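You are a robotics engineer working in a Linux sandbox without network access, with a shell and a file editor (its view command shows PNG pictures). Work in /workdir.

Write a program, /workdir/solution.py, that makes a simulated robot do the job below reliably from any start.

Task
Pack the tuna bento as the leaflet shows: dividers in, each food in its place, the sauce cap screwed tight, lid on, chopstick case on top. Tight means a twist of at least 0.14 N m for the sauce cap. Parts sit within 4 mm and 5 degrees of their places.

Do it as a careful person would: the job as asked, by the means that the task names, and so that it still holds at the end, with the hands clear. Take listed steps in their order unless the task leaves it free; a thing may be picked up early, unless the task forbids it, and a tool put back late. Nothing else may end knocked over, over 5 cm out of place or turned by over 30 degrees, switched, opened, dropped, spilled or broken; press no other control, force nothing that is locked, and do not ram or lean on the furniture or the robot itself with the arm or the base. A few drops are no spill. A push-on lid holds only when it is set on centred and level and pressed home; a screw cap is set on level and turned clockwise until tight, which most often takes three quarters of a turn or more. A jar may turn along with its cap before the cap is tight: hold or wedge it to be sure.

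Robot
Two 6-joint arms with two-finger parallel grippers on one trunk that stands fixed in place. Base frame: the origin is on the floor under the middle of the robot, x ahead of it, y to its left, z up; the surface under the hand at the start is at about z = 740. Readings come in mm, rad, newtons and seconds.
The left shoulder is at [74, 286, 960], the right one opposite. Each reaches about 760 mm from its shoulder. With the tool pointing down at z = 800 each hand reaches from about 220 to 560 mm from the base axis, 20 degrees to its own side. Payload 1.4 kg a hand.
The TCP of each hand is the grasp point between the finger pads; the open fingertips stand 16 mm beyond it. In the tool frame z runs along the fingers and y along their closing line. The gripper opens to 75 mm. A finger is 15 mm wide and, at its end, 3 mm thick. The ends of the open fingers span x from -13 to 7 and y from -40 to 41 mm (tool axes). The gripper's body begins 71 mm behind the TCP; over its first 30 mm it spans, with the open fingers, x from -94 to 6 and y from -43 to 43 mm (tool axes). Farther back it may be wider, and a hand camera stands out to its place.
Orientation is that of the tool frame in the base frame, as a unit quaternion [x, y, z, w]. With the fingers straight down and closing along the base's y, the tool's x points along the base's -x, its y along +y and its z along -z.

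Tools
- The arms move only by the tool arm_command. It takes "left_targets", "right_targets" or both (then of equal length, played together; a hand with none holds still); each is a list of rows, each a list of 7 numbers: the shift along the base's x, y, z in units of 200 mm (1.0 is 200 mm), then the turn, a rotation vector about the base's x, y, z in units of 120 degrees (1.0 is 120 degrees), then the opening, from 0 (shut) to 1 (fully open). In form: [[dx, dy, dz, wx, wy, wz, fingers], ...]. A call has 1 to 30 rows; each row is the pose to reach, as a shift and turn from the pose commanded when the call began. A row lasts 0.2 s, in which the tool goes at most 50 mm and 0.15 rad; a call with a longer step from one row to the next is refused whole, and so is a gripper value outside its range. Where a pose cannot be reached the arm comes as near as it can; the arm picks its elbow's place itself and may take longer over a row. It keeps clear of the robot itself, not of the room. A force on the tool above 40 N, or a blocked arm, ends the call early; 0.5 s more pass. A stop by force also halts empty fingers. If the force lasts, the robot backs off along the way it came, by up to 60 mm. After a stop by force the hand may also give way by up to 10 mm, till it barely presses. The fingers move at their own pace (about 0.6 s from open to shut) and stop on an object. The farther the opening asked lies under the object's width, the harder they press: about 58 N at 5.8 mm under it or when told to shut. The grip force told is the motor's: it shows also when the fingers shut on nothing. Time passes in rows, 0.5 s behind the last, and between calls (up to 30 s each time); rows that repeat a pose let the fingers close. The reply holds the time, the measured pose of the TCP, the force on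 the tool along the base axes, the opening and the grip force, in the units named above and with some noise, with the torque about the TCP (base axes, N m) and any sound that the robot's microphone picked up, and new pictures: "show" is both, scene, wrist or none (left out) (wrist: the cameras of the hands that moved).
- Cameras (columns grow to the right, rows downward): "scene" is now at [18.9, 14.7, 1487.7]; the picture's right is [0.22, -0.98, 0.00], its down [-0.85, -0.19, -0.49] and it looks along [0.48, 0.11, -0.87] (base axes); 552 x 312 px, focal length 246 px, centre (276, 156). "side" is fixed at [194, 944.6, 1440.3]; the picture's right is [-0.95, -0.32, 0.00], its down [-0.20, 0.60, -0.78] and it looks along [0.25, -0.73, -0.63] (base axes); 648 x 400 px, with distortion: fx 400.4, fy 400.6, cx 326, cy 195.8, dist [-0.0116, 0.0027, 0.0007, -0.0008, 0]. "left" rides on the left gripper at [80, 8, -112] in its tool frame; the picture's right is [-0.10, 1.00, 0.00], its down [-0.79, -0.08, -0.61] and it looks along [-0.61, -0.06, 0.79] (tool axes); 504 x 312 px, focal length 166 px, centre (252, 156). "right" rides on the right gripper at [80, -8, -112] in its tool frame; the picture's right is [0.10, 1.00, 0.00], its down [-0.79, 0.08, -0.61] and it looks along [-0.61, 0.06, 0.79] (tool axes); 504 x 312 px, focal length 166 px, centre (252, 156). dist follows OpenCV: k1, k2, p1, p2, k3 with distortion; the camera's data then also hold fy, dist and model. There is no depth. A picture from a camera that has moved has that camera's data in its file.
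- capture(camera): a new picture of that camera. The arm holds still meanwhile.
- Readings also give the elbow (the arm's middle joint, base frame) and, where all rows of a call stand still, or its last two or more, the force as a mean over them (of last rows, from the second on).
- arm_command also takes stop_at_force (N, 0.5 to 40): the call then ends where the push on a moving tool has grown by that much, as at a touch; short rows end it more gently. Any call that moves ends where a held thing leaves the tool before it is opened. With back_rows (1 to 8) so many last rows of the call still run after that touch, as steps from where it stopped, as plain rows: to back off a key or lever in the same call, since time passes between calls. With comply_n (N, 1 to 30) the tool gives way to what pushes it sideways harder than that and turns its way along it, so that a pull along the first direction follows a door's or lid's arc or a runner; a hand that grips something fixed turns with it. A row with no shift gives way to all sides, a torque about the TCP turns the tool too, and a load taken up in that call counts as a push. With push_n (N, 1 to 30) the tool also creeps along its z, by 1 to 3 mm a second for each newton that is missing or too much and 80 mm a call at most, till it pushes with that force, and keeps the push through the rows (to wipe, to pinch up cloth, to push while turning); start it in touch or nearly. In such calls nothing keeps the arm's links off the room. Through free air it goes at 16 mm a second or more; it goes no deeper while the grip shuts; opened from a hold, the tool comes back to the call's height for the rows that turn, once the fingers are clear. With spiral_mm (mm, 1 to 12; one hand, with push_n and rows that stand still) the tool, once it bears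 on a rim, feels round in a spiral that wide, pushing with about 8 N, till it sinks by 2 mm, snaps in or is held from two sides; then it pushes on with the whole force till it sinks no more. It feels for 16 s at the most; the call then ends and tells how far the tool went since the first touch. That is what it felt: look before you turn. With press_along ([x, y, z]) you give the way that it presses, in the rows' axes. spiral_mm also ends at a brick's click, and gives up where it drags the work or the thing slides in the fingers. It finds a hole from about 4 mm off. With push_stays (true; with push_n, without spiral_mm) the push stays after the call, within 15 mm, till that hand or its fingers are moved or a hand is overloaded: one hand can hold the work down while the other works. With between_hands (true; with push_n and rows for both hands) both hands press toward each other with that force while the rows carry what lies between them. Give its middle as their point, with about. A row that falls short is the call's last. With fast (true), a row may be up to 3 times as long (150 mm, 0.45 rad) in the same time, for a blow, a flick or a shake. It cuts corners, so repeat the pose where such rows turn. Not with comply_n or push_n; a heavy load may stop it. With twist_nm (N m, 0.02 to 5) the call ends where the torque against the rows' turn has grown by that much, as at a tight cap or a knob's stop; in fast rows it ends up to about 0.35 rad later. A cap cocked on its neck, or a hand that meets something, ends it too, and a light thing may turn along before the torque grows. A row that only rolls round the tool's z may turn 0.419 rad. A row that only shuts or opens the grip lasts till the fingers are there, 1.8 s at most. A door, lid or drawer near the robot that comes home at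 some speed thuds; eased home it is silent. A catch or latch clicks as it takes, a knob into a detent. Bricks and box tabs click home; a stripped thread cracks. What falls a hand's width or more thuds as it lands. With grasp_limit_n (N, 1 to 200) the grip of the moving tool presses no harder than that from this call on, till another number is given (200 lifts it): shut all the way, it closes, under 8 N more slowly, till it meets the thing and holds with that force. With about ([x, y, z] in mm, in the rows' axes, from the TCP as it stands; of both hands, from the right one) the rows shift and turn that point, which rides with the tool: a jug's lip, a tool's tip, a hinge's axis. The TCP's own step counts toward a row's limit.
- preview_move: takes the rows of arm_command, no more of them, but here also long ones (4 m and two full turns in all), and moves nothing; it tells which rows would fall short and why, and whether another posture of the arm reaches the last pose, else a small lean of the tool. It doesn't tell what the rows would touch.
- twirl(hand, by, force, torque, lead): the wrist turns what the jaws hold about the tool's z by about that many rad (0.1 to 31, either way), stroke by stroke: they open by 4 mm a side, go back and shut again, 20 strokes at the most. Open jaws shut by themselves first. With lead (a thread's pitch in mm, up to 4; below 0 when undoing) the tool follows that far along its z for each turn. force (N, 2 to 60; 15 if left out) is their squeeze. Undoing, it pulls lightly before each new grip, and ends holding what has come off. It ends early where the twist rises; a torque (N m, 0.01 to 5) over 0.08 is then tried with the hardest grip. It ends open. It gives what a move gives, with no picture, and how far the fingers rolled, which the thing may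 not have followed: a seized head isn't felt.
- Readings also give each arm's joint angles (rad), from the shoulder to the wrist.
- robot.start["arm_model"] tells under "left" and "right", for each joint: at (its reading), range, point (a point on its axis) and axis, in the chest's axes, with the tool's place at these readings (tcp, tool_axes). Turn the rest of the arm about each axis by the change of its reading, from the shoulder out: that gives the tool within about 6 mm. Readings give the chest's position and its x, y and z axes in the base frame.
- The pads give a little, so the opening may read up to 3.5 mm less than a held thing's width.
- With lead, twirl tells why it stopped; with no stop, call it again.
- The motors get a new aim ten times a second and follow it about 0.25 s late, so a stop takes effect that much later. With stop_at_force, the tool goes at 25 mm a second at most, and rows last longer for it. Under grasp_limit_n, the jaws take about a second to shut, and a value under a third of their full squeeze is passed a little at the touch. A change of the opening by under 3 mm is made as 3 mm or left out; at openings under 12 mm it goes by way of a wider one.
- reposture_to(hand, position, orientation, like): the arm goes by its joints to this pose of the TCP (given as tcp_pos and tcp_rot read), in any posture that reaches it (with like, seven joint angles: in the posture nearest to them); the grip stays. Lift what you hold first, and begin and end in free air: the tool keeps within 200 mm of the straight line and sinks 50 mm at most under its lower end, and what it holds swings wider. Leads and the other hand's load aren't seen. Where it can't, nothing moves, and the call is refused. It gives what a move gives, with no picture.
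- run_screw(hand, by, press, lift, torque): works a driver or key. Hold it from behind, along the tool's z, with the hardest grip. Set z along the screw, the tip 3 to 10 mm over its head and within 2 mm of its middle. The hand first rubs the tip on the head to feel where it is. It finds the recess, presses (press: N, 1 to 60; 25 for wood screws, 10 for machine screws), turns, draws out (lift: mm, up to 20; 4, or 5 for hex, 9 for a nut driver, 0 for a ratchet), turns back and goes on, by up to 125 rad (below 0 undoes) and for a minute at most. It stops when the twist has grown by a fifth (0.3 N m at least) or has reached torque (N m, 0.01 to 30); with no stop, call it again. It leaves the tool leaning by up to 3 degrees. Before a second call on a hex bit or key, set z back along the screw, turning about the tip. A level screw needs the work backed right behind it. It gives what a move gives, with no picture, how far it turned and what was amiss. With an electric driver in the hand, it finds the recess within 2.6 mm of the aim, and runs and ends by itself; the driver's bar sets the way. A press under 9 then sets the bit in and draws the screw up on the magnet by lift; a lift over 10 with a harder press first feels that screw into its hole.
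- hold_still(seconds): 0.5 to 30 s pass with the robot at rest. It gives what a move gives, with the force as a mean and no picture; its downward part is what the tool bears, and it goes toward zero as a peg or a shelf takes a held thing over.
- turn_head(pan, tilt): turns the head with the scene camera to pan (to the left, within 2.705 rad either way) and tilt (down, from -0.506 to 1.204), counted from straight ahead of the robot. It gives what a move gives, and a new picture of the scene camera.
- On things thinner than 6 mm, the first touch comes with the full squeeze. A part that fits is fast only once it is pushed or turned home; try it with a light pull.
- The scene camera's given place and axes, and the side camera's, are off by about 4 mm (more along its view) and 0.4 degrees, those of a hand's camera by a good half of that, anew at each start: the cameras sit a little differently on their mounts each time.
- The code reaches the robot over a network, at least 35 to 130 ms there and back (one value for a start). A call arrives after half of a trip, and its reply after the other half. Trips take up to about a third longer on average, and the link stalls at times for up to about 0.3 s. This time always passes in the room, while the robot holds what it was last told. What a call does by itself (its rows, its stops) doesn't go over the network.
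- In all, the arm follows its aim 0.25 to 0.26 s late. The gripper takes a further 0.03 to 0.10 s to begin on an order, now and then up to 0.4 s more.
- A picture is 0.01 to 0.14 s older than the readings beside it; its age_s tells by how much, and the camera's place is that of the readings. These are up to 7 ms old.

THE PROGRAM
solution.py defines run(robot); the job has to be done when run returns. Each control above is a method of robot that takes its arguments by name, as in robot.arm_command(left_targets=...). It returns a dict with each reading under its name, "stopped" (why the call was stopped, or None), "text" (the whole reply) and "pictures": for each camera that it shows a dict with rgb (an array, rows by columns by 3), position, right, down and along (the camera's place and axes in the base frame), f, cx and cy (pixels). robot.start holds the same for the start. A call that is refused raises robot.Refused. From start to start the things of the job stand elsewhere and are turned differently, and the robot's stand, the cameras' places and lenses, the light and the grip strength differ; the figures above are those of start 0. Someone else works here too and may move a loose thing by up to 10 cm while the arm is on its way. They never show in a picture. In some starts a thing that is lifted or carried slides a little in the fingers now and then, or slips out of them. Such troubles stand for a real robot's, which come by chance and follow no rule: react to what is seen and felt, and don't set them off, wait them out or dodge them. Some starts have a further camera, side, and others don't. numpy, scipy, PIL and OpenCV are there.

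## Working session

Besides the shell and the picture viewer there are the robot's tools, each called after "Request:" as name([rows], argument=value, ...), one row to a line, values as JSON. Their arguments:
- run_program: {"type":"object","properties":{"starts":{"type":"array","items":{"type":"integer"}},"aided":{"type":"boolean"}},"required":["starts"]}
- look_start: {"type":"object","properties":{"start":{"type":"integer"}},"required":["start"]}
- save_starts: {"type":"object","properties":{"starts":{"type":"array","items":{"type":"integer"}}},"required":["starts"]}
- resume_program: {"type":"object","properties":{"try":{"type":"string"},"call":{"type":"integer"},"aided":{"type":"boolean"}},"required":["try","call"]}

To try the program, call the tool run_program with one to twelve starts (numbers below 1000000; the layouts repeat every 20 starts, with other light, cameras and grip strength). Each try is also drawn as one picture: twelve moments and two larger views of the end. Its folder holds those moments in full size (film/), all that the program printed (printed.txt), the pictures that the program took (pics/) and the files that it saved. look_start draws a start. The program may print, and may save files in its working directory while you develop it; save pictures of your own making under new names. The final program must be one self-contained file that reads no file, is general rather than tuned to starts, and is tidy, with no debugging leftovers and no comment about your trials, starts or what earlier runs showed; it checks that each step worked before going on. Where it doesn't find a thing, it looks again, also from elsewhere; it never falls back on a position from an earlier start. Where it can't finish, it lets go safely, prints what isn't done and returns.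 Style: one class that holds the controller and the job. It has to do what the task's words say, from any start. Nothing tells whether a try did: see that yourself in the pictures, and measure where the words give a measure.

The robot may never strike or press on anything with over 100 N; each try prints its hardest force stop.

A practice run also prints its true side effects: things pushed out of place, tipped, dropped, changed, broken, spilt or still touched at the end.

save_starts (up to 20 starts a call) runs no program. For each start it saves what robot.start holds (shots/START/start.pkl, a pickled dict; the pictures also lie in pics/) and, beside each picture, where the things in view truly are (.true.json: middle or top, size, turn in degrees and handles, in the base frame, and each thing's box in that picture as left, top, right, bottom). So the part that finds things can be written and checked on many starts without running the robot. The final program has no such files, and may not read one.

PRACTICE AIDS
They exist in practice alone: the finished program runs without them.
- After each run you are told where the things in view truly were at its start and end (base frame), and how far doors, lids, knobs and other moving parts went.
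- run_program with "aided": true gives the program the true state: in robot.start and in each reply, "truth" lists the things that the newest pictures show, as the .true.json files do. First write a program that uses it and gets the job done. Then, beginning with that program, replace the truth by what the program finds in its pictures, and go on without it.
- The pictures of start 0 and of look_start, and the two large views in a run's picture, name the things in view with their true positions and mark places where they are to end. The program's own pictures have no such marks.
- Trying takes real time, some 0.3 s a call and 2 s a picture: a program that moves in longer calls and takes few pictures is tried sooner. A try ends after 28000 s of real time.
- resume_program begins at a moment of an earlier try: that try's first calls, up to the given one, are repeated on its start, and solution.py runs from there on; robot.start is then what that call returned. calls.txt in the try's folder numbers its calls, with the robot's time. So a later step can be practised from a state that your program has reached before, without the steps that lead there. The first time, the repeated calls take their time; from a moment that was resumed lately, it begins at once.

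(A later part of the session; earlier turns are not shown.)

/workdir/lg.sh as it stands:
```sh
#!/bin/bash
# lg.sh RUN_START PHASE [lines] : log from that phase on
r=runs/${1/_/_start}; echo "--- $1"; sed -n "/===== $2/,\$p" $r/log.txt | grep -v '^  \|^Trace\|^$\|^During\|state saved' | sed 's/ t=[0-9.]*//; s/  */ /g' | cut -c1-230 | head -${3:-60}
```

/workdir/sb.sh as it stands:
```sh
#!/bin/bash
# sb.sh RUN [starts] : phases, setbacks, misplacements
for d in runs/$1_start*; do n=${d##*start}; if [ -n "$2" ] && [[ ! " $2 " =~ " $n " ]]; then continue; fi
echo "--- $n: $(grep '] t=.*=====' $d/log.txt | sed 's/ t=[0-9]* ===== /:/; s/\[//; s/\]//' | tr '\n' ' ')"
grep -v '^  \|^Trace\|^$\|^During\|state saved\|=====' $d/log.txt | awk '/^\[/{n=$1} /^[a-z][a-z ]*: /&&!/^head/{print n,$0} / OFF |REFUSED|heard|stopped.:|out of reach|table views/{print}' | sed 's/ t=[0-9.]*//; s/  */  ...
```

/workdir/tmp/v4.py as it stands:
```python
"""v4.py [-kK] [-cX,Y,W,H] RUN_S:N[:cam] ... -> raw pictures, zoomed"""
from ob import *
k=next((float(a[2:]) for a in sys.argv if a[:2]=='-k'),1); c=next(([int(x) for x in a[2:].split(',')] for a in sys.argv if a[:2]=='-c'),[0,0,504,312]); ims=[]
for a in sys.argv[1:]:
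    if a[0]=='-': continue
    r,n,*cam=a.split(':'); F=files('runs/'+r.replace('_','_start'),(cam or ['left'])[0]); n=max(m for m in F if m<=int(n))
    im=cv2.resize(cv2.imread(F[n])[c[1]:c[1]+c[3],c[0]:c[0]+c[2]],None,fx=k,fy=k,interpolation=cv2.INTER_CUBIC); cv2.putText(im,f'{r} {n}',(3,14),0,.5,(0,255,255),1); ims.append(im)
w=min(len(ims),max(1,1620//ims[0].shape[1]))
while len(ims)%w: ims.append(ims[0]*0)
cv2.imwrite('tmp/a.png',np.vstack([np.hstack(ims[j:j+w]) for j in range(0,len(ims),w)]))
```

```bash
cd /workdir && for n in 1 7 9 6 13 15 17 18; do echo "--- $n"; sed -n '/===== cap/,$p' runs/034_start$n/log.txt | sed 's/ t=[0-9.]*//; s/  */ /g' | awk '/TURN/{t=$0; sub(/.*TURN cap/,"",t)} /SEES POT/{p=$0; sub(/.*\] /,"",p)} /RESULT/{r=$0; sub(/RESULT/,"",r); sub(/tool xy/,"",r); sub(/grip tilt.*/,"",r); print r, "|", t, "|", p} /cannot|pot off|stopped|ready:/{print}' | cut -c1-170; done
```

```text
--- 1
[240]  hook 0  [0. 0.] caught  |  40 [ 0.4 -7.6 -0.5] [-1.1 -8.9 -2.2] F12 [ 1.4 5.3 -0.3] F-1 | 0.53 0.51
[265]  direct 0  [0. 0.] caught  |  40 [-0.2 1.1 4.2] [-0.6 -3.3 -3.1] F11 [-0.1 -1.4 -1.7] F-3 | -0.69 0.25
[301]  hook 3  [ 1.1 -2.8] caught  |  40 [ 2.5 -5.8 -1.6] [ 1. -7.1 -3.5] F13 [ 0. -1.2 0.3] F-3 | -0.69 0.33
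[344]  direct 3  [ 2.6 -1.5] caught  |  40 [-0.1 0.5 5.4] [-0.7 -2.7 -1.5] F14 [-1.7 -0.7 -2.6] F-3 | -0.69 0.25
[381]  hook 1.5  [0.5 1.4] caught  |  40 [ 2.7 -7.6 -1.6] [ 1.3 -8.7 -3.4] F12 [ 0.4 1.2 -1.7] F-3 | -0.68 0.21
[415]  direct 1.5  [1.5 0.1] caught  |  40 [ 0.1 -0.3 5.3] [-1.4 -3.5 -1.1] F13 [3.6 2.2 1. ] F-1 | 0.57 0.77
[443]  hook 3  [ 3. -0.4] caught  |  40 [ 1. -7.3 0.5] [-0.3 -8.8 -3.7] F12 [ 0.2 -0.1 -0.4] F-3 | -0.70 0.20
[476]  direct 3  [-2.8 1.2] MISSED [ -1.7 -20.2]  |  40 [-1. -0.6 6.7] [-0.3 -2.7 -1.2] F12 [ 6.9 -4.2 1. ] F-2 | 0.73 0.77
[551]  hook 4.5  [ 1. -4.4] caught  |  40 [ 2. -5.3 -1. ] [ 0.7 -5.5 -4.1] F12 [-0.9 -0.5 -2.3] F-3 | -0.68 0.23
[585]  direct 4.5  [ 4.4 -0.9] caught  |  40 [-0.7 -0.9 5.1] [ 0.5 -2.5 -0.9] F11 [-3. 1. -2.2] F-3 | -0.69 0.23
[613]  hook 2  [-0.9 -1.8] caught  |  40 [ 2.9 -5.4 -1.8] [ 1.1 -6.8 -3.8] F12 [-0. -0.1 -2.7] F-3 | -0.69 0.26
[645]  direct 2  [ 2. -0.4] caught  |  40 [-0.3 0.4 4.2] [-2.4 -5. -3.5] F11 [ 1.5 0.7 -2. ] F-3 | -0.69 0.18
--- 7
[186]  hook 0  [0. 0.] caught  |  26 [ 0.6 -4.1 -2.7] [-0.7 -4.7 -4.8] F12 [-5. -0.4 -2. ] F-3 | -0.67 0.19
[219]  direct 0  [0. 0.] MISSED [ -2.6 -11.6]  |  26 [1. 0. 5.5] [ 0.4 -2.2 -1.3] F12 [ 0.8 -0.1 0.4] F-2 | 0.26 0.66
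[281]  hook 3  [-0. 3.] caught  |  27 [ 2.5 -4.8 -1.6] [ 0.8 -5.6 -2.9] F12 [-3.7 0. -2.8] F-3 | -0.67 0.19
[328]  direct 3  [-1.4 2.7] MISSED [-15.5 -0.2]  |  27 [ 0.4 -0.6 4.4] [ 0.4 -2.8 0.1] F12 [-1.3 -1.3 2.8] F-2 | 0.38 0.65
ready: the fingers do not get round the pot
[418]  hook 1.5  [ 1. -1.1] caught  |  24 [ 0.9 -4.9 -2.1] [ 0.3 -5.2 -4.1] F12 [-3.2 2.2 -2.3] F-3 | -0.67 0.15
[467]  direct 1.5  [ 1.5 -0.3] caught  |  24 [0.7 0.8 5.6] [-0.1 -2.8 -3.6] F10 [-0.8 0.4 -2.3] F-3 | -0.69 0.17
[522]  hook 3  [-1.1 2.8] MISSED [ 7. -3.4]  |  22 [ 0.5 -4.9 -0.3] [-0.4 -5.8 -2.6] F12 [-0.5 -1.6 3.9] F-2 | 0.28 0.48
[602]  direct 3  [-1.5 2.6] MISSED [-11.9 3.5]  |  26 [-0. -1. 4.9] [-0.5 -1. -1.1] F13 [-3.4 -0.9 3.8] F-2 | 0.35 0.61
[668]  hook 4.5  [-3.3 3. ] caught  |  26 [ 2.3 -4.9 0.5] [ 0.2 -6.5 -2.9] F11 [-3.5 1.2 0.1] F-3 | -0.67 0.26
[704]  direct 4.5  [ 4.3 -1.5] MISSED [ 2.8 -4. ]  |  26 [ 0.3 -0.9 6.2] [-0.8 -0.7 -0.8] F12 [0.2 0. 1.5] F-3 | 0.32 0.61
[726]  hook 2  [-2. 0.4] MISSED [-3. -9.]  |  22 [ 0.7 -4.5 0.2] [-0. -5.2 -1.2] F13 [ 0.5 -0.2 3.4] F-2 | 0.48 0.72
[794]  direct 2  [ 1.8 -0.9] caught  |  26 [0.8 0.9 5.5] [-0.5 0.9 -1.1] F13 [ 0.8 1.6 -2.3] F-3 | -0.67 0.16
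--- 9
[269]  hook 0  [0. 0.] caught  |  19 [ 2.3 -5.7 -1.4] [ 0.6 -5.8 -2.5] F11 [-0.6 -1.5 -2.3] F-3 | -0.66 0.12
[304]  direct 0  [0. 0.] caught  |  20 [0.2 0.5 4.8] [-2.7 -4.3 -2.7] F11 [-0.7 -2.1 -2.8] F-3 | -0.69 0.25
[343]  hook 3  [ 0.3 -3. ] MISSED [-0.8 -4.5]  |  19 [ 2. -7.6 0.9] [ 0.3 -7.5 -0.7] F12 [ 1.1 -3.4 0.6] F-2 | 0.34 0.62
[359]  direct 3  [-1.3 2.7] MISSED [-8.4 -7.1]  |  18 [ 0.7 -0.6 6.6] [ 1. -2.5 -0.7] F14 [ 1. -1.3 2.2] F-3 | 0.53 0.69
[452]  hook 1.5  [1.1 1. ] caught  |  33 [ 1.8 -7.7 -0.7] [ 0.4 -8.1 -1.9] F12 [ 0.2 -0.7 0.7] F-2 | -0.68 0.16
[486]  direct 1.5  [-1.5 0.1] caught  |  29 [-0.2 0.4 4.5] [ 0.1 -2.1 0.1] F13 [ 3.2 -0.7 -0.4] F-3 | -0.69 0.14
[522] cannot undo
--- 6
[218]  hook 0  [0. 0.] caught  |  22 [ 2.1 -8.3 0.2] [ 1.8 -7.7 -0.7] F13 [ 0. 0.7 -1. ] F-3 | -0.60 0.21
[254]  direct 0  [0. 0.] MISSED [ 0.7 -2.6]  |  22 [-0.8 -0.8 6.2] [ 0.5 -1.5 1.5] F11 [ 0.8 -2.8 2.6] F-2 | -0.00 0.63
[276]  hook 3  [-0.6 2.9] caught  |  22 [ 1. -5.4 -1.5] [-0.3 -4. -3. ] F12 [-0.6 0.1 -3.2] F-3 | -0.68 0.17
[336]  direct 3  [-2.9 0.7] caught  |  18 [-0.5 0.7 3.9] [ 1.1 -1.5 0.7] F14 [ 1.2 -1.5 -0.6] F-2 | -0.61 0.24
[370]  hook 1.5  [ 1.4 -0.4] caught  |  20 [ 1.5 -8.7 -0.7] [ 1.3 -8.2 -1.6] F12 [ 1.2 0.6 -1.6] F-3 | -0.70 0.18
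[419]  direct 1.5  [-1.3 0.7] caught  |  18 [-0.6 -1.4 4.2] [-0.2 -3.6 1.2] F11 [ 0.2 -2.5 1.3] F-2 | -0.58 0.19
[459] cannot undo
--- 13
[206]  hook 0  [ 0. -0.] caught  |  40 [-0.2 -5.1 -0.9] [-0.6 -4.4 -2.4] F15 [-2.9 3.2 -1.5] F-3 | -0.36 0.23
[229]  direct 0  [ 0. -0.] MISSED [13.7 -3.6]  |  40 [-0.4 -0.6 4.8] [1.2 0.4 0.6] F16 [-4.3 8. 2.5] F-2 | 0.30 0.56
ready: the cap is not where it was
[319]  hook 3  [-2.1 -2.2] caught  |  41 [ 1.7 -2.9 -0.3] [ 0.6 -1.9 -1.8] F16 [-2. -0.1 -1.3] F-3 | -0.47 0.29
[355]  direct 3  [-2.9 0.7] caught  |  41 [ 0.1 -0.6 4.5] [2.2 2. 0.5] F18 [ 1.1 1. -0. ] F-3 | -0.45 0.25
[374] arm_command {'stopped': 'stopped in row 5 (left hand): the force on the tool passed its limit at 46 N (the readings are from after the stop); the commanded pose is 
 raise RuntimeError(f'the {hand} hand was stopped on its way')
RuntimeError: the left hand was stopped on its way
--- 15
[218]  hook 0  [0. 0.] caught  |  39 [ 0.9 -5.9 -0.2] [ 0.7 -7.1 -1.6] F12 [-1.4 0.4 3.6] F-2 | -0.36 0.30
[251]  direct 0  [0. 0.] caught  |  39 [0.4 0.3 5.6] [ 0.5 0.3 -1.5] F13 [-0.6 1.2 0.1] F-3 | -0.38 0.20
[289]  hook 3  [2.9 0.8] caught  |  39 [-0.3 -6.1 2.3] [-0.6 -6.9 -0.2] F14 [-1.2 1.1 -0.2] F-3 | -0.41 0.25
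[326]  direct 3  [-2.1 -2.1] MISSED [ 8.1 -12.9]  |  39 [0.1 0.2 4.5] [ 0.7 -1.1 1.8] F14 [ 5.2 -1.7 6.4] F-2 | 0.26 0.74
ready: the fingers do not get round the pot
ready: the fingers do not get round the pot
ready: the fingers do not get round the pot
[494]  hook 1.5  [0.8 1.2] caught  |  35 [ 0.7 -6.3 -0.6] [ 0.3 -6.8 -3.6] F12 [-3. -1.2 2.7] F-2 | -0.56 0.18
[536]  direct 1.5  [-0.9 -1.2] caught  |  25 [-0. 1. 6.] [-0.9 0.1 -1.5] F12 [-1.3 -1.1 2.3] F-2 | -0.58 0.15
[584]  hook 3  [ 2. -2.2] caught  |  25 [-0.2 -6.6 2. ] [-1.8 -7.3 -0.1] F13 [0.8 0.9 1.2] F-3 | -0.69 0.25
[617]  direct 3  [-2.9 -0.7] caught  |  25 [0.4 0. 5.7] [ 0.4 -1.3 0.6] F13 [ 2.7 -0.2 2.2] F-3 | -0.59 0.17
[653] cannot undo
--- 17
[249]  hook 0  [0. 0.] caught  |  23 [ 1.3 -8.8 -0.3] [ 0.2 -9.1 -2.1] F11 [ 1.1 -0.7 1.1] F-3 | -0.57 0.21
[288]  direct 0  [0. 0.] caught  |  23 [-0.3 -0.2 3.4] [-1.8 -3.1 -2.4] F11 [ 2.3 -2.1 -1.3] F-3 | 0.02 0.31
[318]  hook 3  [-0.5 -3. ] MISSED [ -2.6 -12.5]  |  21 [ 0.2 -10. 1.7] [ -1.2 -10.7 0. ] F12 [ 2. -3.6 1.9] F-3 | 0.48 0.58
[382]  direct 3  [-2.9 0.7] caught  |  40 [0. 0.3 4.6] [ 0.6 -0.6 -0.3] F12 [-0.6 -4.1 -1.4] F-2 | -0.68 0.21
[410]  hook 1.5  [-1.4 -0.5] caught  |  40 [ 1.6 -7.7 -1.3] [ 0.2 -8.7 -3.2] F12 [ 0.1 -2.6 1.4] F-3 | -0.70 0.15
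[450]  direct 1.5  [-0.2 1.5] caught  |  30 [ 0.4 -0.1 6. ] [ 0.7 -1.3 -3.6] F13 [ 0.6 -1. -1.9] F-3 | -0.63 0.25
[487]  hook 3  [ 0.7 -2.9] MISSED [ 9.2 -19.9]  |  28 [-0.1 -8.6 1.4] [-1.1 -9.4 -0.1] F13 [ 6.8 -2.4 1.6] F-2 | 0.59 0.74
ready: the fingers do not get round the pot
[600]  direct 3  [3. 0.4] caught  |  40 [-1. 0.2 5.9] [-0.7 -0.5 0.7] F12 [-1.8 -0.7 -0.8] F-3 | -0.54 0.22
[637]  hook 4.5  [-4.2 1.6] caught  |  40 [ 2. -7.4 1. ] [ 0.1 -8.3 -0.8] F14 [-2. -1.6 -1.3] F-3 | -0.64 0.21
[661]  direct 4.5  [ 0.4 -4.5] caught  |  40 [0.4 0.6 3.7] [ 0.3 -1.3 0.7] F13 [-1.2 -2. 2.2] F-3 | -0.66 0.12
[692]  hook 2  [ 1.7 -1.1] caught  |  40 [ 0.4 -9.6 2.1] [-0.4 -9.3 -2.1] F13 [-2.7 -2.2 -0.2] F-3 | -0.69 0.16
[725]  direct 2  [-1.8 0.8] caught  |  40 [-0.6 0.4 5.1] [ 0.2 -1.6 0.7] F13 [ 0.2 -1. 0.8] F-3 | -0.68 0.17
--- 18
[182]  hook 0  [0. 0.] caught  |  20 [ 1.3 -5.7 -1.9] [ 0.5 -6.4 -4.5] F11 [-0.7 0.5 1.4] F-3 | -0.14 0.29
[219] cannot undo
```

```bash
cd /workdir && ./lg.sh 034_13 cap 200 | tail -14; ./lg.sh 034_18 cap 200 | tail -24; ./sb.sh 034 | grep -v "OFF"; grep -h "look for" runs/034_*/log.txt | sed 's/ t=[0-9.]*//; s/  */ /g' | awk '{k=$4; m=$(NF-2); if ($(NF-1)!="tilt") m=$NF; a[k]=a[k]" "m} END{for(k in a) print k, a[k]}'
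```

```text
[339] SEES POT True [ 80.9 -41.7 -3. ] -0.07 0.62
[339] undone in 2
[341] SEES POT True [ 81.2 -41.9 -2.9] -0.02 0.62
[351] TURN cap 41 [ 0.1 -0.6 4.5] [2.2 2. 0.5] F18 [ 1.1 1. -0. ] F-3
[355] see pot box FAILED -0.70 0.21
[355] see pot box FAILED -0.45 0.25
[355] SEES POT False [ 81.2 -41.9 -2.9] -0.45 0.25
[355] RESULT direct 3 tool xy [-2.9 0.7] caught grip tilt 0.2 [-1.2 0.1 19.5]
[363] TURN cap 41 [ 0.5 2.7 40.7] [-1.1 0.5 -1.7] F16 [0.1 0.3 0.3] F-3
[365] SEES POT True [ 80.3 -43.3 -3. ] -0.13 0.71
[365] undone in 1
[367] SEES POT True [ 80.2 -43.3 -2.9] 0.03 0.64
[374] arm_command {'stopped': 'stopped in row 5 (left hand): the force on the tool passed its limit at 46 N (the readings are from after the stop); the commanded pose is now the measured one'}
RuntimeError: the left hand was stopped on its way
[161] grasp miss [ 0.3 0.6 0.9 -0.2 -0.3 0.2] width 37.7 force 49.8
[165] SEES POT True [ 81.7 -41.1 -2.9] 0.05 0.70
[179] TURN cap 20 [ 1.3 -5.7 -1.9] [ 0.5 -6.4 -4.5] F11 [-0.7 0.5 1.4] F-3
[182] see pot box FAILED -0.68 0.23
[182] see pot box FAILED -0.14 0.29
[182] SEES POT False [ 81.7 -41.1 -2.9] -0.14 0.29
[182] RESULT hook 0 tool xy [0. 0.] caught grip tilt 0.8 [-2.3 -0.4 16.6]
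[189] TURN cap 19 [ 1. 2.3 35.3] [-1.3 1.4 -4.8] F11 [-3.1 -0.8 0.5] F-3
[191] see pot box FAILED -0.68 0.19
[191] see pot box FAILED -0.64 0.24
[191] SEES POT False [ 81. -43. -3.] -0.64 0.24
[198] TURN cap 19 [ 0.8 1.4 36.1] [-0.2 1.1 -4.6] F11 [-3. -2.1 2. ] F-2
[200] see pot box FAILED -0.67 0.19
[200] see pot box FAILED -0.12 0.25
[200] SEES POT False [ 81. -43. -3.] -0.12 0.25
[207] TURN cap 19 [ 1.1 0.7 37.4] [-0.3 1.8 -4.6] F10 [-2.6 -0.9 1.4] F-3
[209] see pot box FAILED -0.67 0.19
[209] see pot box FAILED -0.18 0.26
[209] SEES POT False [ 81. -43. -3.] -0.18 0.26
[216] TURN cap 19 [ 0.6 1. 36.9] [-0.2 1.2 -4.3] F11 [-1.8 -1.1 2.3] F-3
[219] see pot box FAILED -0.57 0.17
[219] see pot box FAILED -0.16 0.24
[219] SEES POT False [ 81. -43. -3.] -0.16 0.24
[219] cannot undo
--- 1: 0:survey 58:box 147:pot 205:cap 
[34] table views
[65] table views
--- 13: 0:survey 57:box 136:pot 170:cap 
[35] table views
[266] ready: the cap is not where it was
[374] arm_command {'stopped': 'stopped in row 5 (left hand): the force on the tool passed its limit at 46 N (the readings are from after the stop); th
--- 15: 0:survey 60:box 154:pot 185:cap 
[36] table views
[335] ready: the fingers do not get round the pot
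[360] ready: the fingers do not get round the pot
[384] ready: the fingers do not get round the pot
--- 17: 0:survey 60:box 144:pot 213:cap 
[37] table views
[496] ready: the fingers do not get round the pot
--- 18: 0:survey 57:box 107:pot 153:cap 
[35] table views
--- 6: 0:survey 58:box 150:pot 182:cap 
[35] table views
[105] arm_command {'left hand out of reach, approached as far as the arm can': "row 1 (row 1: the arm can't take that pose from this posture; short by
--- 7: 0:survey 58:box 127:pot 153:cap 
[36] table views
[104] arm_command {'stopped': 'stopped in row 5 (left hand): the held thing left the tool; the commanded pose is now the measured one'}
[104] box: the box slipped out of the fingers
[336] ready: the fingers do not get round the pot
--- 9: 0:survey 58:box 145:pot 210:cap 
[35] table views
roll  0.00 0.59 0.64 0.55 0.55 0.55 0.58
cap  0.00 0.69 0.71 0.72
tuna  0.57 0.60
lid  0.73
bean  0.65 0.71
box  0.69
rice  0.66 0.55 0.51 0.57 0.62 0.65 0.56 0.66 0.62 0.60 0.62 0.62 0.56 0.65
pot  0.42 0.43 0.48 0.53 0.56 0.53 0.41 0.47 0.64 0.44 0.51 0.55 0.53
case  0.00 0.64
ginger  0.66 0.60 0.61 0.58
```

```bash
cd /workdir && ./lg.sh 034_15 cap 300 | sed -n '/^\[326\]/,/^\[470\]/p' | head -40; ./lg.sh 034_17 cap 300 | sed -n '/^\[487\]/,$p' | head -22;  ./lg.sh 034_13 cap 300 | head -60 | grep -v FAILED; cat src/16_room.py
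```

```text
[326] see pot box FAILED 0.14 0.22
[326] SEES POT True [ 89.6 -59.2 -2.8] 0.26 0.74
[326] RESULT direct 3 tool xy [-2.1 -2.1] MISSED [ 8.1 -12.9] grip tilt 11.0 [ 0. 0.2 13.1]
[335] PICK pot left [479.3 560.9 774.4] tilt 0 tool tilt 8 askew 0 open 44/36 cost 3.0/3.0 -> [469.7 545.3 774.2] yaw 165 tilt 0
ready: the fingers do not get round the pot
[355] setback 1
[360] look for pot [479. 560.9 774.3] 30 from 356 0.53 tilt 0
[360] PICK pot left [478.9 559.9 774.8] tilt 0 tool tilt 8 askew 0 open 44/36 cost 4.1/4.1 -> [469.6 545.2 774.3] yaw -90 tilt 0
ready: the fingers do not get round the pot
[379] setback 2
[384] look for pot [479.7 560.8 775. ] 30 from 380 0.56 tilt 0
[384] PICK pot left [479.3 559.9 774.6] tilt 0 tool tilt 25 askew 0 open 44/36 cost 2.3/4.6 -> [469.5 545.2 774.2] yaw -15 tilt 0
ready: the fingers do not get round the pot
[404] setback 3
[409] look for pot [479.4 560.4 774.7] 30 from 405 0.53 tilt 0
[409] PICK pot left [479.8 559.3 774.6] tilt 0 tool tilt 35 askew 0 open 44/36 cost 3.2/4.6 -> [415.8 4.3 764.5] yaw -125 tilt 0
[427] grasp miss [ 1.3 0.5 1.5 -0.2 0.3 0.1] width 32.9 force 12.8
[431] see case FAILED 0.54 0.56
[438] PICK pot left [353.1 316. 764.6] tilt 0 tool tilt 0 askew 0 open 56/36 cost 0.1/0.5 -> [469.3 545.2 774. ] yaw -60 tilt 0
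[445] grasp miss [ 1. 1.5 1.3 -0.3 0.4 -0. ] width 35.0 force 11.3
[460] release [-0.4 0.1 2.7 0.2 0.1 -0. ] width 35.0 
[464] SITS pot [0.9 1.3 0. ] yaw -0.0 tilt 0.5 
[464] PICK cap left [357.6 38.1 754.8] tilt 0 tool tilt 0 askew 0 open 59/39 cost 0.4/0.4 -> [468.4 545.8 793.2] yaw 60 tilt 0
[471] grasp miss [ 1.1 -0.1 1.5 0.2 0.1 -0. ] width 37.8 force 45.7
[476] SEES POT True [ 82.8 -41.8 -3. ] -0.01 0.67
[491] TURN cap 35 [ 0.7 -6.3 -0.6] [ 0.3 -6.8 -3.6] F12 [-3. -1.2 2.7] F-2
[494] see pot box FAILED -0.69 0.20
[494] see pot box FAILED -0.56 0.18
[494] SEES POT False [ 82.8 -41.8 -3. ] -0.56 0.18
[494] RESULT hook 1.5 tool xy [0.8 1.2] caught grip tilt 0.3 [-0.8 0.1 16.8]
[501] TURN cap 28 [ 1.8 -2.3 40.4] [ 1.7 0.5 -3.8] F10 [-1.8 1.3 -0. ] F-3
[503] see pot box FAILED -0.65 0.12
[503] see pot box FAILED -0.60 0.23
[503] SEES POT False [ 81. -43. -3.] -0.60 0.23
[510] TURN cap 27 [ 0.2 -3.4 41.4] [ 1.1 -0.4 -3. ] F12 [-1.7 -1.6 2.6] F-2
[512] see pot box FAILED -0.65 0.16
[512] see pot box FAILED -0.58 0.19
[512] SEES POT False [ 81. -43. -3.] -0.58 0.19
[519] TURN cap 27 [ 0.4 -0.9 38.8] [ 0.8 0.9 -2.5] F12 [-0.9 0.2 2.6] F-3
[521] SEES POT True [ 82.3 -44.8 -3. ] 0.07 0.79
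[487] see pot box FAILED 0.25 0.39
[487] SEES POT True [ 91. -63.6 -3. ] 0.59 0.74
[487] RESULT hook 3 tool xy [ 0.7 -2.9] MISSED [ 9.2 -19.9] grip tilt 2.8 [-3.1 0.1 15. ]
[496] PICK pot left [515.2 487.9 773.9] tilt 1 tool tilt 16 askew 0 open 44/36 cost 3.1/4.1 -> [498. 472.8 773.9] yaw 120 tilt 0
ready: the fingers do not get round the pot
[510] setback 1
[515] look for pot [515.3 487.7 774.1] 30 from 511 0.47 tilt 0
[515] PICK pot left [516.5 487.1 774.8] tilt 0 tool tilt 25 askew 0 open 44/36 cost 3.8/5.6 -> [409.2 -73.7 764.5] yaw -30 tilt 0
[533] grasp miss [ 1.8 1.8 2. -0.3 0.1 -0.1] width 33.7 force 9.8
[542] PICK pot left [489. 108.8 764.5] tilt 0 tool tilt 0 askew 0 open 56/36 cost 0.1/0.5 -> [498.2 473.4 774.1] yaw -105 tilt 0
[549] grasp miss [ 0.6 1.3 0.7 -0.1 -0. -0. ] width 35.1 force 10.5
[566] release [ 0.7 -0.3 2.6 -0.1 0.1 -0.2] width 35.1 
[570] SITS pot [-0.6 -0.9 -0. ] yaw -0.0 tilt 0.2 
[570] PICK cap left [491.3 177.6 754.9] tilt 0 tool tilt 0 askew 0 open 59/39 cost 0.4/0.5 -> [499.2 473.2 793.4] yaw 165 tilt 0
[578] grasp miss [ 0.5 -0.4 -0.7 0.2 -0.5 0. ] width 37.7 force 43.4
[583] SEES POT True [ 81.1 -43.7 -3. ] 0.36 0.76
[597] TURN cap 40 [-1. 0.2 5.9] [-0.7 -0.5 0.7] F12 [-1.8 -0.7 -0.8] F-3
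[600] see pot box FAILED -0.71 0.14
[600] see pot box FAILED -0.54 0.22
[600] SEES POT False [ 81.1 -43.8 -3. ] -0.54 0.22
[600] RESULT direct 3 tool xy [3. 0.4] caught grip tilt 0.4 [-1.9 -0. 15.3]
[607] TURN cap 40 [ 0.2 -1.6 38.7] [-1.6 0.2 -3.6] F12 [ 1. -0.9 -0.1] F-2
--- 034_13
[170] ===== cap
[170] PICK cap left [259. -99.4 754.9] tilt 0 tool tilt 0 askew 0 open 59/39 cost 0.4/0.4 -> [414.8 193.5 793.7] yaw 15 tilt 0
[182] grasp miss [-0.8 -1.4 0.4 0.1 -0.3 0.1] width 37.6 force 40.6
[187] SEES POT True [ 79.7 -43.3 -2.9] -0.09 0.70
[203] TURN cap 40 [-0.2 -5.1 -0.9] [-0.6 -4.4 -2.4] F15 [-2.9 3.2 -1.5] F-3
[206] SEES POT False [ 79.7 -43.2 -2.9] -0.36 0.23
[206] RESULT hook 0 tool xy [ 0. -0.] caught grip tilt 1.3 [-3.3 0.1 14.3]
[213] TURN cap 40 [ 0.3 2.4 40.8] [-0.9 -1.7 -2. ] F15 [0.2 3.3 0.2] F-2
[215] SEES POT True [ 80. -42.2 -3. ] -0.01 0.71
[215] undone in 1
[217] SEES POT True [ 81. -42.3 -2.9] 0.10 0.62
[226] TURN cap 40 [-0.4 -0.6 4.8] [1.2 0.4 0.6] F16 [-4.3 8. 2.5] F-2
[229] SEES POT True [ 94.7 -45.9 -2.9] 0.30 0.56
[229] RESULT direct 0 tool xy [ 0. -0.] MISSED [13.7 -3.6] grip tilt 1.2 [-3.2 0.2 14.4]
[239] PICK pot left [412.9 180.1 774.7] tilt 2 tool tilt 2 askew 0 open 44/36 cost 0.7/1.1 -> [415.7 193.8 774.6] yaw -90 tilt 0
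[250] grasp miss [-1. 1.5 1.6 -0.1 0.1 -0.1] width 35.1 force 12.1
[260] release [-1. -0.1 2.1 0.2 0.1 -0. ] width 35.1 
[264] SITS pot [-0.5 -0.3 0. ] yaw 0.0 tilt 0.6 
[264] PICK cap left [262.1 158.9 754.8] tilt 0 tool tilt 0 askew 0 open 59/39 cost 0.5/0.5 -> [415.3 194.3 793.9] yaw 15 tilt 0
ready: the cap is not where it was
[266] setback 1
[271] look for cap [262.1 158.9 754.8] 30 from 267 0.00 
[282] look for cap [317.5 155.7 755. ] 30 from 278 0.69 tilt 0
[282] PICK cap left [317.2 155.9 755.2] tilt 0 tool tilt 0 askew 0 open 59/39 cost 0.3/0.3 -> [415.8 194.2 793.9] yaw -90 tilt 0
[297] grasp miss [ 1.1 -0.1 4. 0.3 -0.5 0.2] width 37.6 force 41.8
[302] SEES POT True [ 80.5 -43.4 -2.9] -0.14 0.62
[316] TURN cap 41 [ 1.7 -2.9 -0.3] [ 0.6 -1.9 -1.8] F16 [-2. -0.1 -1.3] F-3
[319] SEES POT False [ 80.5 -43.4 -2.9] -0.47 0.29
[319] RESULT hook 3 tool xy [-2.1 -2.2] caught grip tilt 0.1 [-1.2 0.1 19.5]
[327] TURN cap 41 [ 1.3 1. 41.3] [ 1.5 -2.1 -3.1] F15 [0. 1.4 0.1] F-3
[329] SEES POT False [ 81. -43. -3.] -0.47 0.28
[337] TURN cap 41 [-0.4 0.1 40.4] [-0.4 -0.8 -1.7] F15 [1.7 1.5 0.6] F-3
[339] SEES POT True [ 80.9 -41.7 -3. ] -0.07 0.62
[339] undone in 2
[341] SEES POT True [ 81.2 -41.9 -2.9] -0.02 0.62
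[351] TURN cap 41 [ 0.1 -0.6 4.5] [2.2 2. 0.5] F18 [ 1.1 1. -0. ] F-3
[355] SEES POT False [ 81.2 -41.9 -2.9] -0.45 0.25
[355] RESULT direct 3 tool xy [-2.9 0.7] caught grip tilt 0.2 [-1.2 0.1 19.5]
[363] TURN cap 41 [ 0.5 2.7 40.7] [-1.1 0.5 -1.7] F16 [0.1 0.3 0.3] F-3
[365] SEES POT True [ 80.3 -43.3 -3. ] -0.13 0.71
[365] undone in 1
[367] SEES POT True [ 80.2 -43.3 -2.9] 0.03 0.64
[374] arm_command {'stopped': 'stopped in row 5 (left hand): the force on the tool passed its limit at 46 N (the readings are from after the stop); the commanded pose is now the measured one'}
RuntimeError: the left hand was stopped on its way
# ---------------------------------------------------------------- distances

def distances(points, solids):
    """Distance of each point from the nearest solid (pose, half sizes, corner radius), up to 60 mm."""
    flat = points.reshape(-1, 3).astype(np.float32)
    least, low, high = np.full(len(flat), 60.0), flat.min(0, initial=1e4), flat.max(0, initial=-1e4)
    for pose, half, corner in solids:
        middle, extent = pose[:3, 3], abs(pose[:3, :3]) @ half + 60
        if (middle - extent < high).all() and (middle + extent > low).all():
            near = np.flatnonzero(abs(flat[:, 2] - middle[2]) < extent[2])
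            near = near[(abs(flat[near, :2] - middle[:2]) < extent[:2]).all(1)]
            x, y, z = (abs((flat[near] - middle) @ pose[:3, :3]) - half + [corner, corner, 0]).T
            side = np.hypot(x.clip(0), y.clip(0)) + np.minimum(np.maximum(x, y), 0) - corner
            gap = np.hypot(side.clip(0), z.clip(0)) + np.minimum(np.maximum(side, z), 0)
            least[near] = np.minimum(least[near], gap)
    return least.reshape(points.shape[:-1])


def hand_points(opening, step=5):
    """Balls (x, y, z, radius) that stand for the hand, in the tool's frame."""
    fingers = finger_points(opening, step).reshape(-1, 3)
    return np.r_[np.c_[fingers, np.zeros(len(fingers))], np.c_[BODY_POINTS, np.full(len(BODY_POINTS), 8)]]


def opened(balls, openings):
    """The points of a shut hand's balls, with the fingers moved to each of these openings."""
    sides = np.repeat([1, -1, 0], [(len(balls) - len(BODY_POINTS)) // 2] * 2 + [len(BODY_POINTS)])
    return balls[:, :3] + sides[:, None] * [0, 0.5, 0] * openings[..., None, None]


def corner_points(shape, step=12):
    """Points along the edges of the shape's bulk."""
    x, y, z = shape.half
    if not shape.period:
        angle, height = grid(np.arange(16) * np.pi / 8, [-z, z])
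        return np.c_[x * np.cos(angle), x * np.sin(angle), height]
    points = np.c_[tuple(grid(*(np.linspace(-1, 1, int(2 * half / step) + 2) for half in shape.half)))]
    return points[(abs(points) == 1).sum(1) >= 2] * shape.half


def straight(start, goal, step, slow=True):
    """Poses along a straight way, at most step mm apart, closer together towards the end."""
    way = untwist(inv(start) @ goal)
    count = max(norm(way[:3]) / step, norm(way[3:]) * 250 / step, 1)
    share = np.linspace(0, 1, int(count) + 2)[1:]
    return start @ twist((share * (1.6 - 0.6 * share) if slow else share)[:, None] * way)


def in_sight(hand, tools, points):
    """Which points the hand's camera sees beside the open fingers, at each of the tool's poses."""
    seen = carry(inv(tools @ CAMERA_MOUNT[hand]), points)
    u, v = np.moveaxis(seen[..., :2] / seen[..., 2:].clip(1), -1, 0)
    return (abs(u) < 1.3) & (abs(v) < 0.8) & ((v < -0.22) | (abs(u) > 0.8 + v) | (abs(u) < 0.1) & (v < 0.1))
```

```bash
cd /workdir && python tmp/c1.py 034_13 364 374 | cut -c1-200; cat tmp/c1.py | head -20; python tmp/v4.py -k2 034_13:367 034_13:370 034_13:372 034_13:373 2>&1 | tail -3
```

```text
364 arm ['l6'] [416.  217.4 877.1] F [ 6.  -0.4 -0.3] T [-0.06, 0.07, 0.05] w 37.6 q6 1.83
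366 arm ['l5'] [414.5 218.  877.4] F [ 6.2 -1.9 -0.1] T [0.01, 0.1, 0.08] w 37.6 q6 1.83
368 arm ['l8'] [425.  192.7 827.8] F [-6.6  1.8 -0.4] T [0.06, -0.08, -0.06] w 37.6 q6 1.85
370 arm ['l3'] [423.  192.6 821.1] F [-5.5  1.4  0.7] T [0.03, -0.08, -0.08] w 37.6 q6 1.86
371 arm ['l1'] [423.7 192.7 822.1] F [-3.7  0.1  0.4] T [0.02, -0.04, -0.06] w 37.6 q6 1.87
373 arm ['l6'] [426.6 191.  813.9] F [1.3 0.2 3.4] T [0.0, 0.11, 0.02] w 37.6 q6 1.84
374 arm ['l5'] [422.6 190.  821.9] F [-2.7  0.4  0.7] T [0.01, -0.02, 0.04] w 37.6 q6 1.86
"""c1.py RUN_S FROM TO [hand]: list calls"""
from ob import *
np.set_printoptions(precision=1); h=(sys.argv[4:] or ['left'])[0]
for n,name,kw,r in stream('runs/'+sys.argv[1].replace('_','_start')+'/calls.pkl'):
    if int(sys.argv[2])<=n<=int(sys.argv[3]) and name!='capture': print(n,name[:3],[k[0]+str(len(kw[k])) for k in kw if 'targets' in k],np.array(r[h+'_tcp_pos']),'F',np.array(r[h+'_ft_force']),'T',np.round(r[h+'_torque'],2).tolist(),'w',r[h+'_width'],'q6 %.2f'%r[h+'_joint angles'][6])
```

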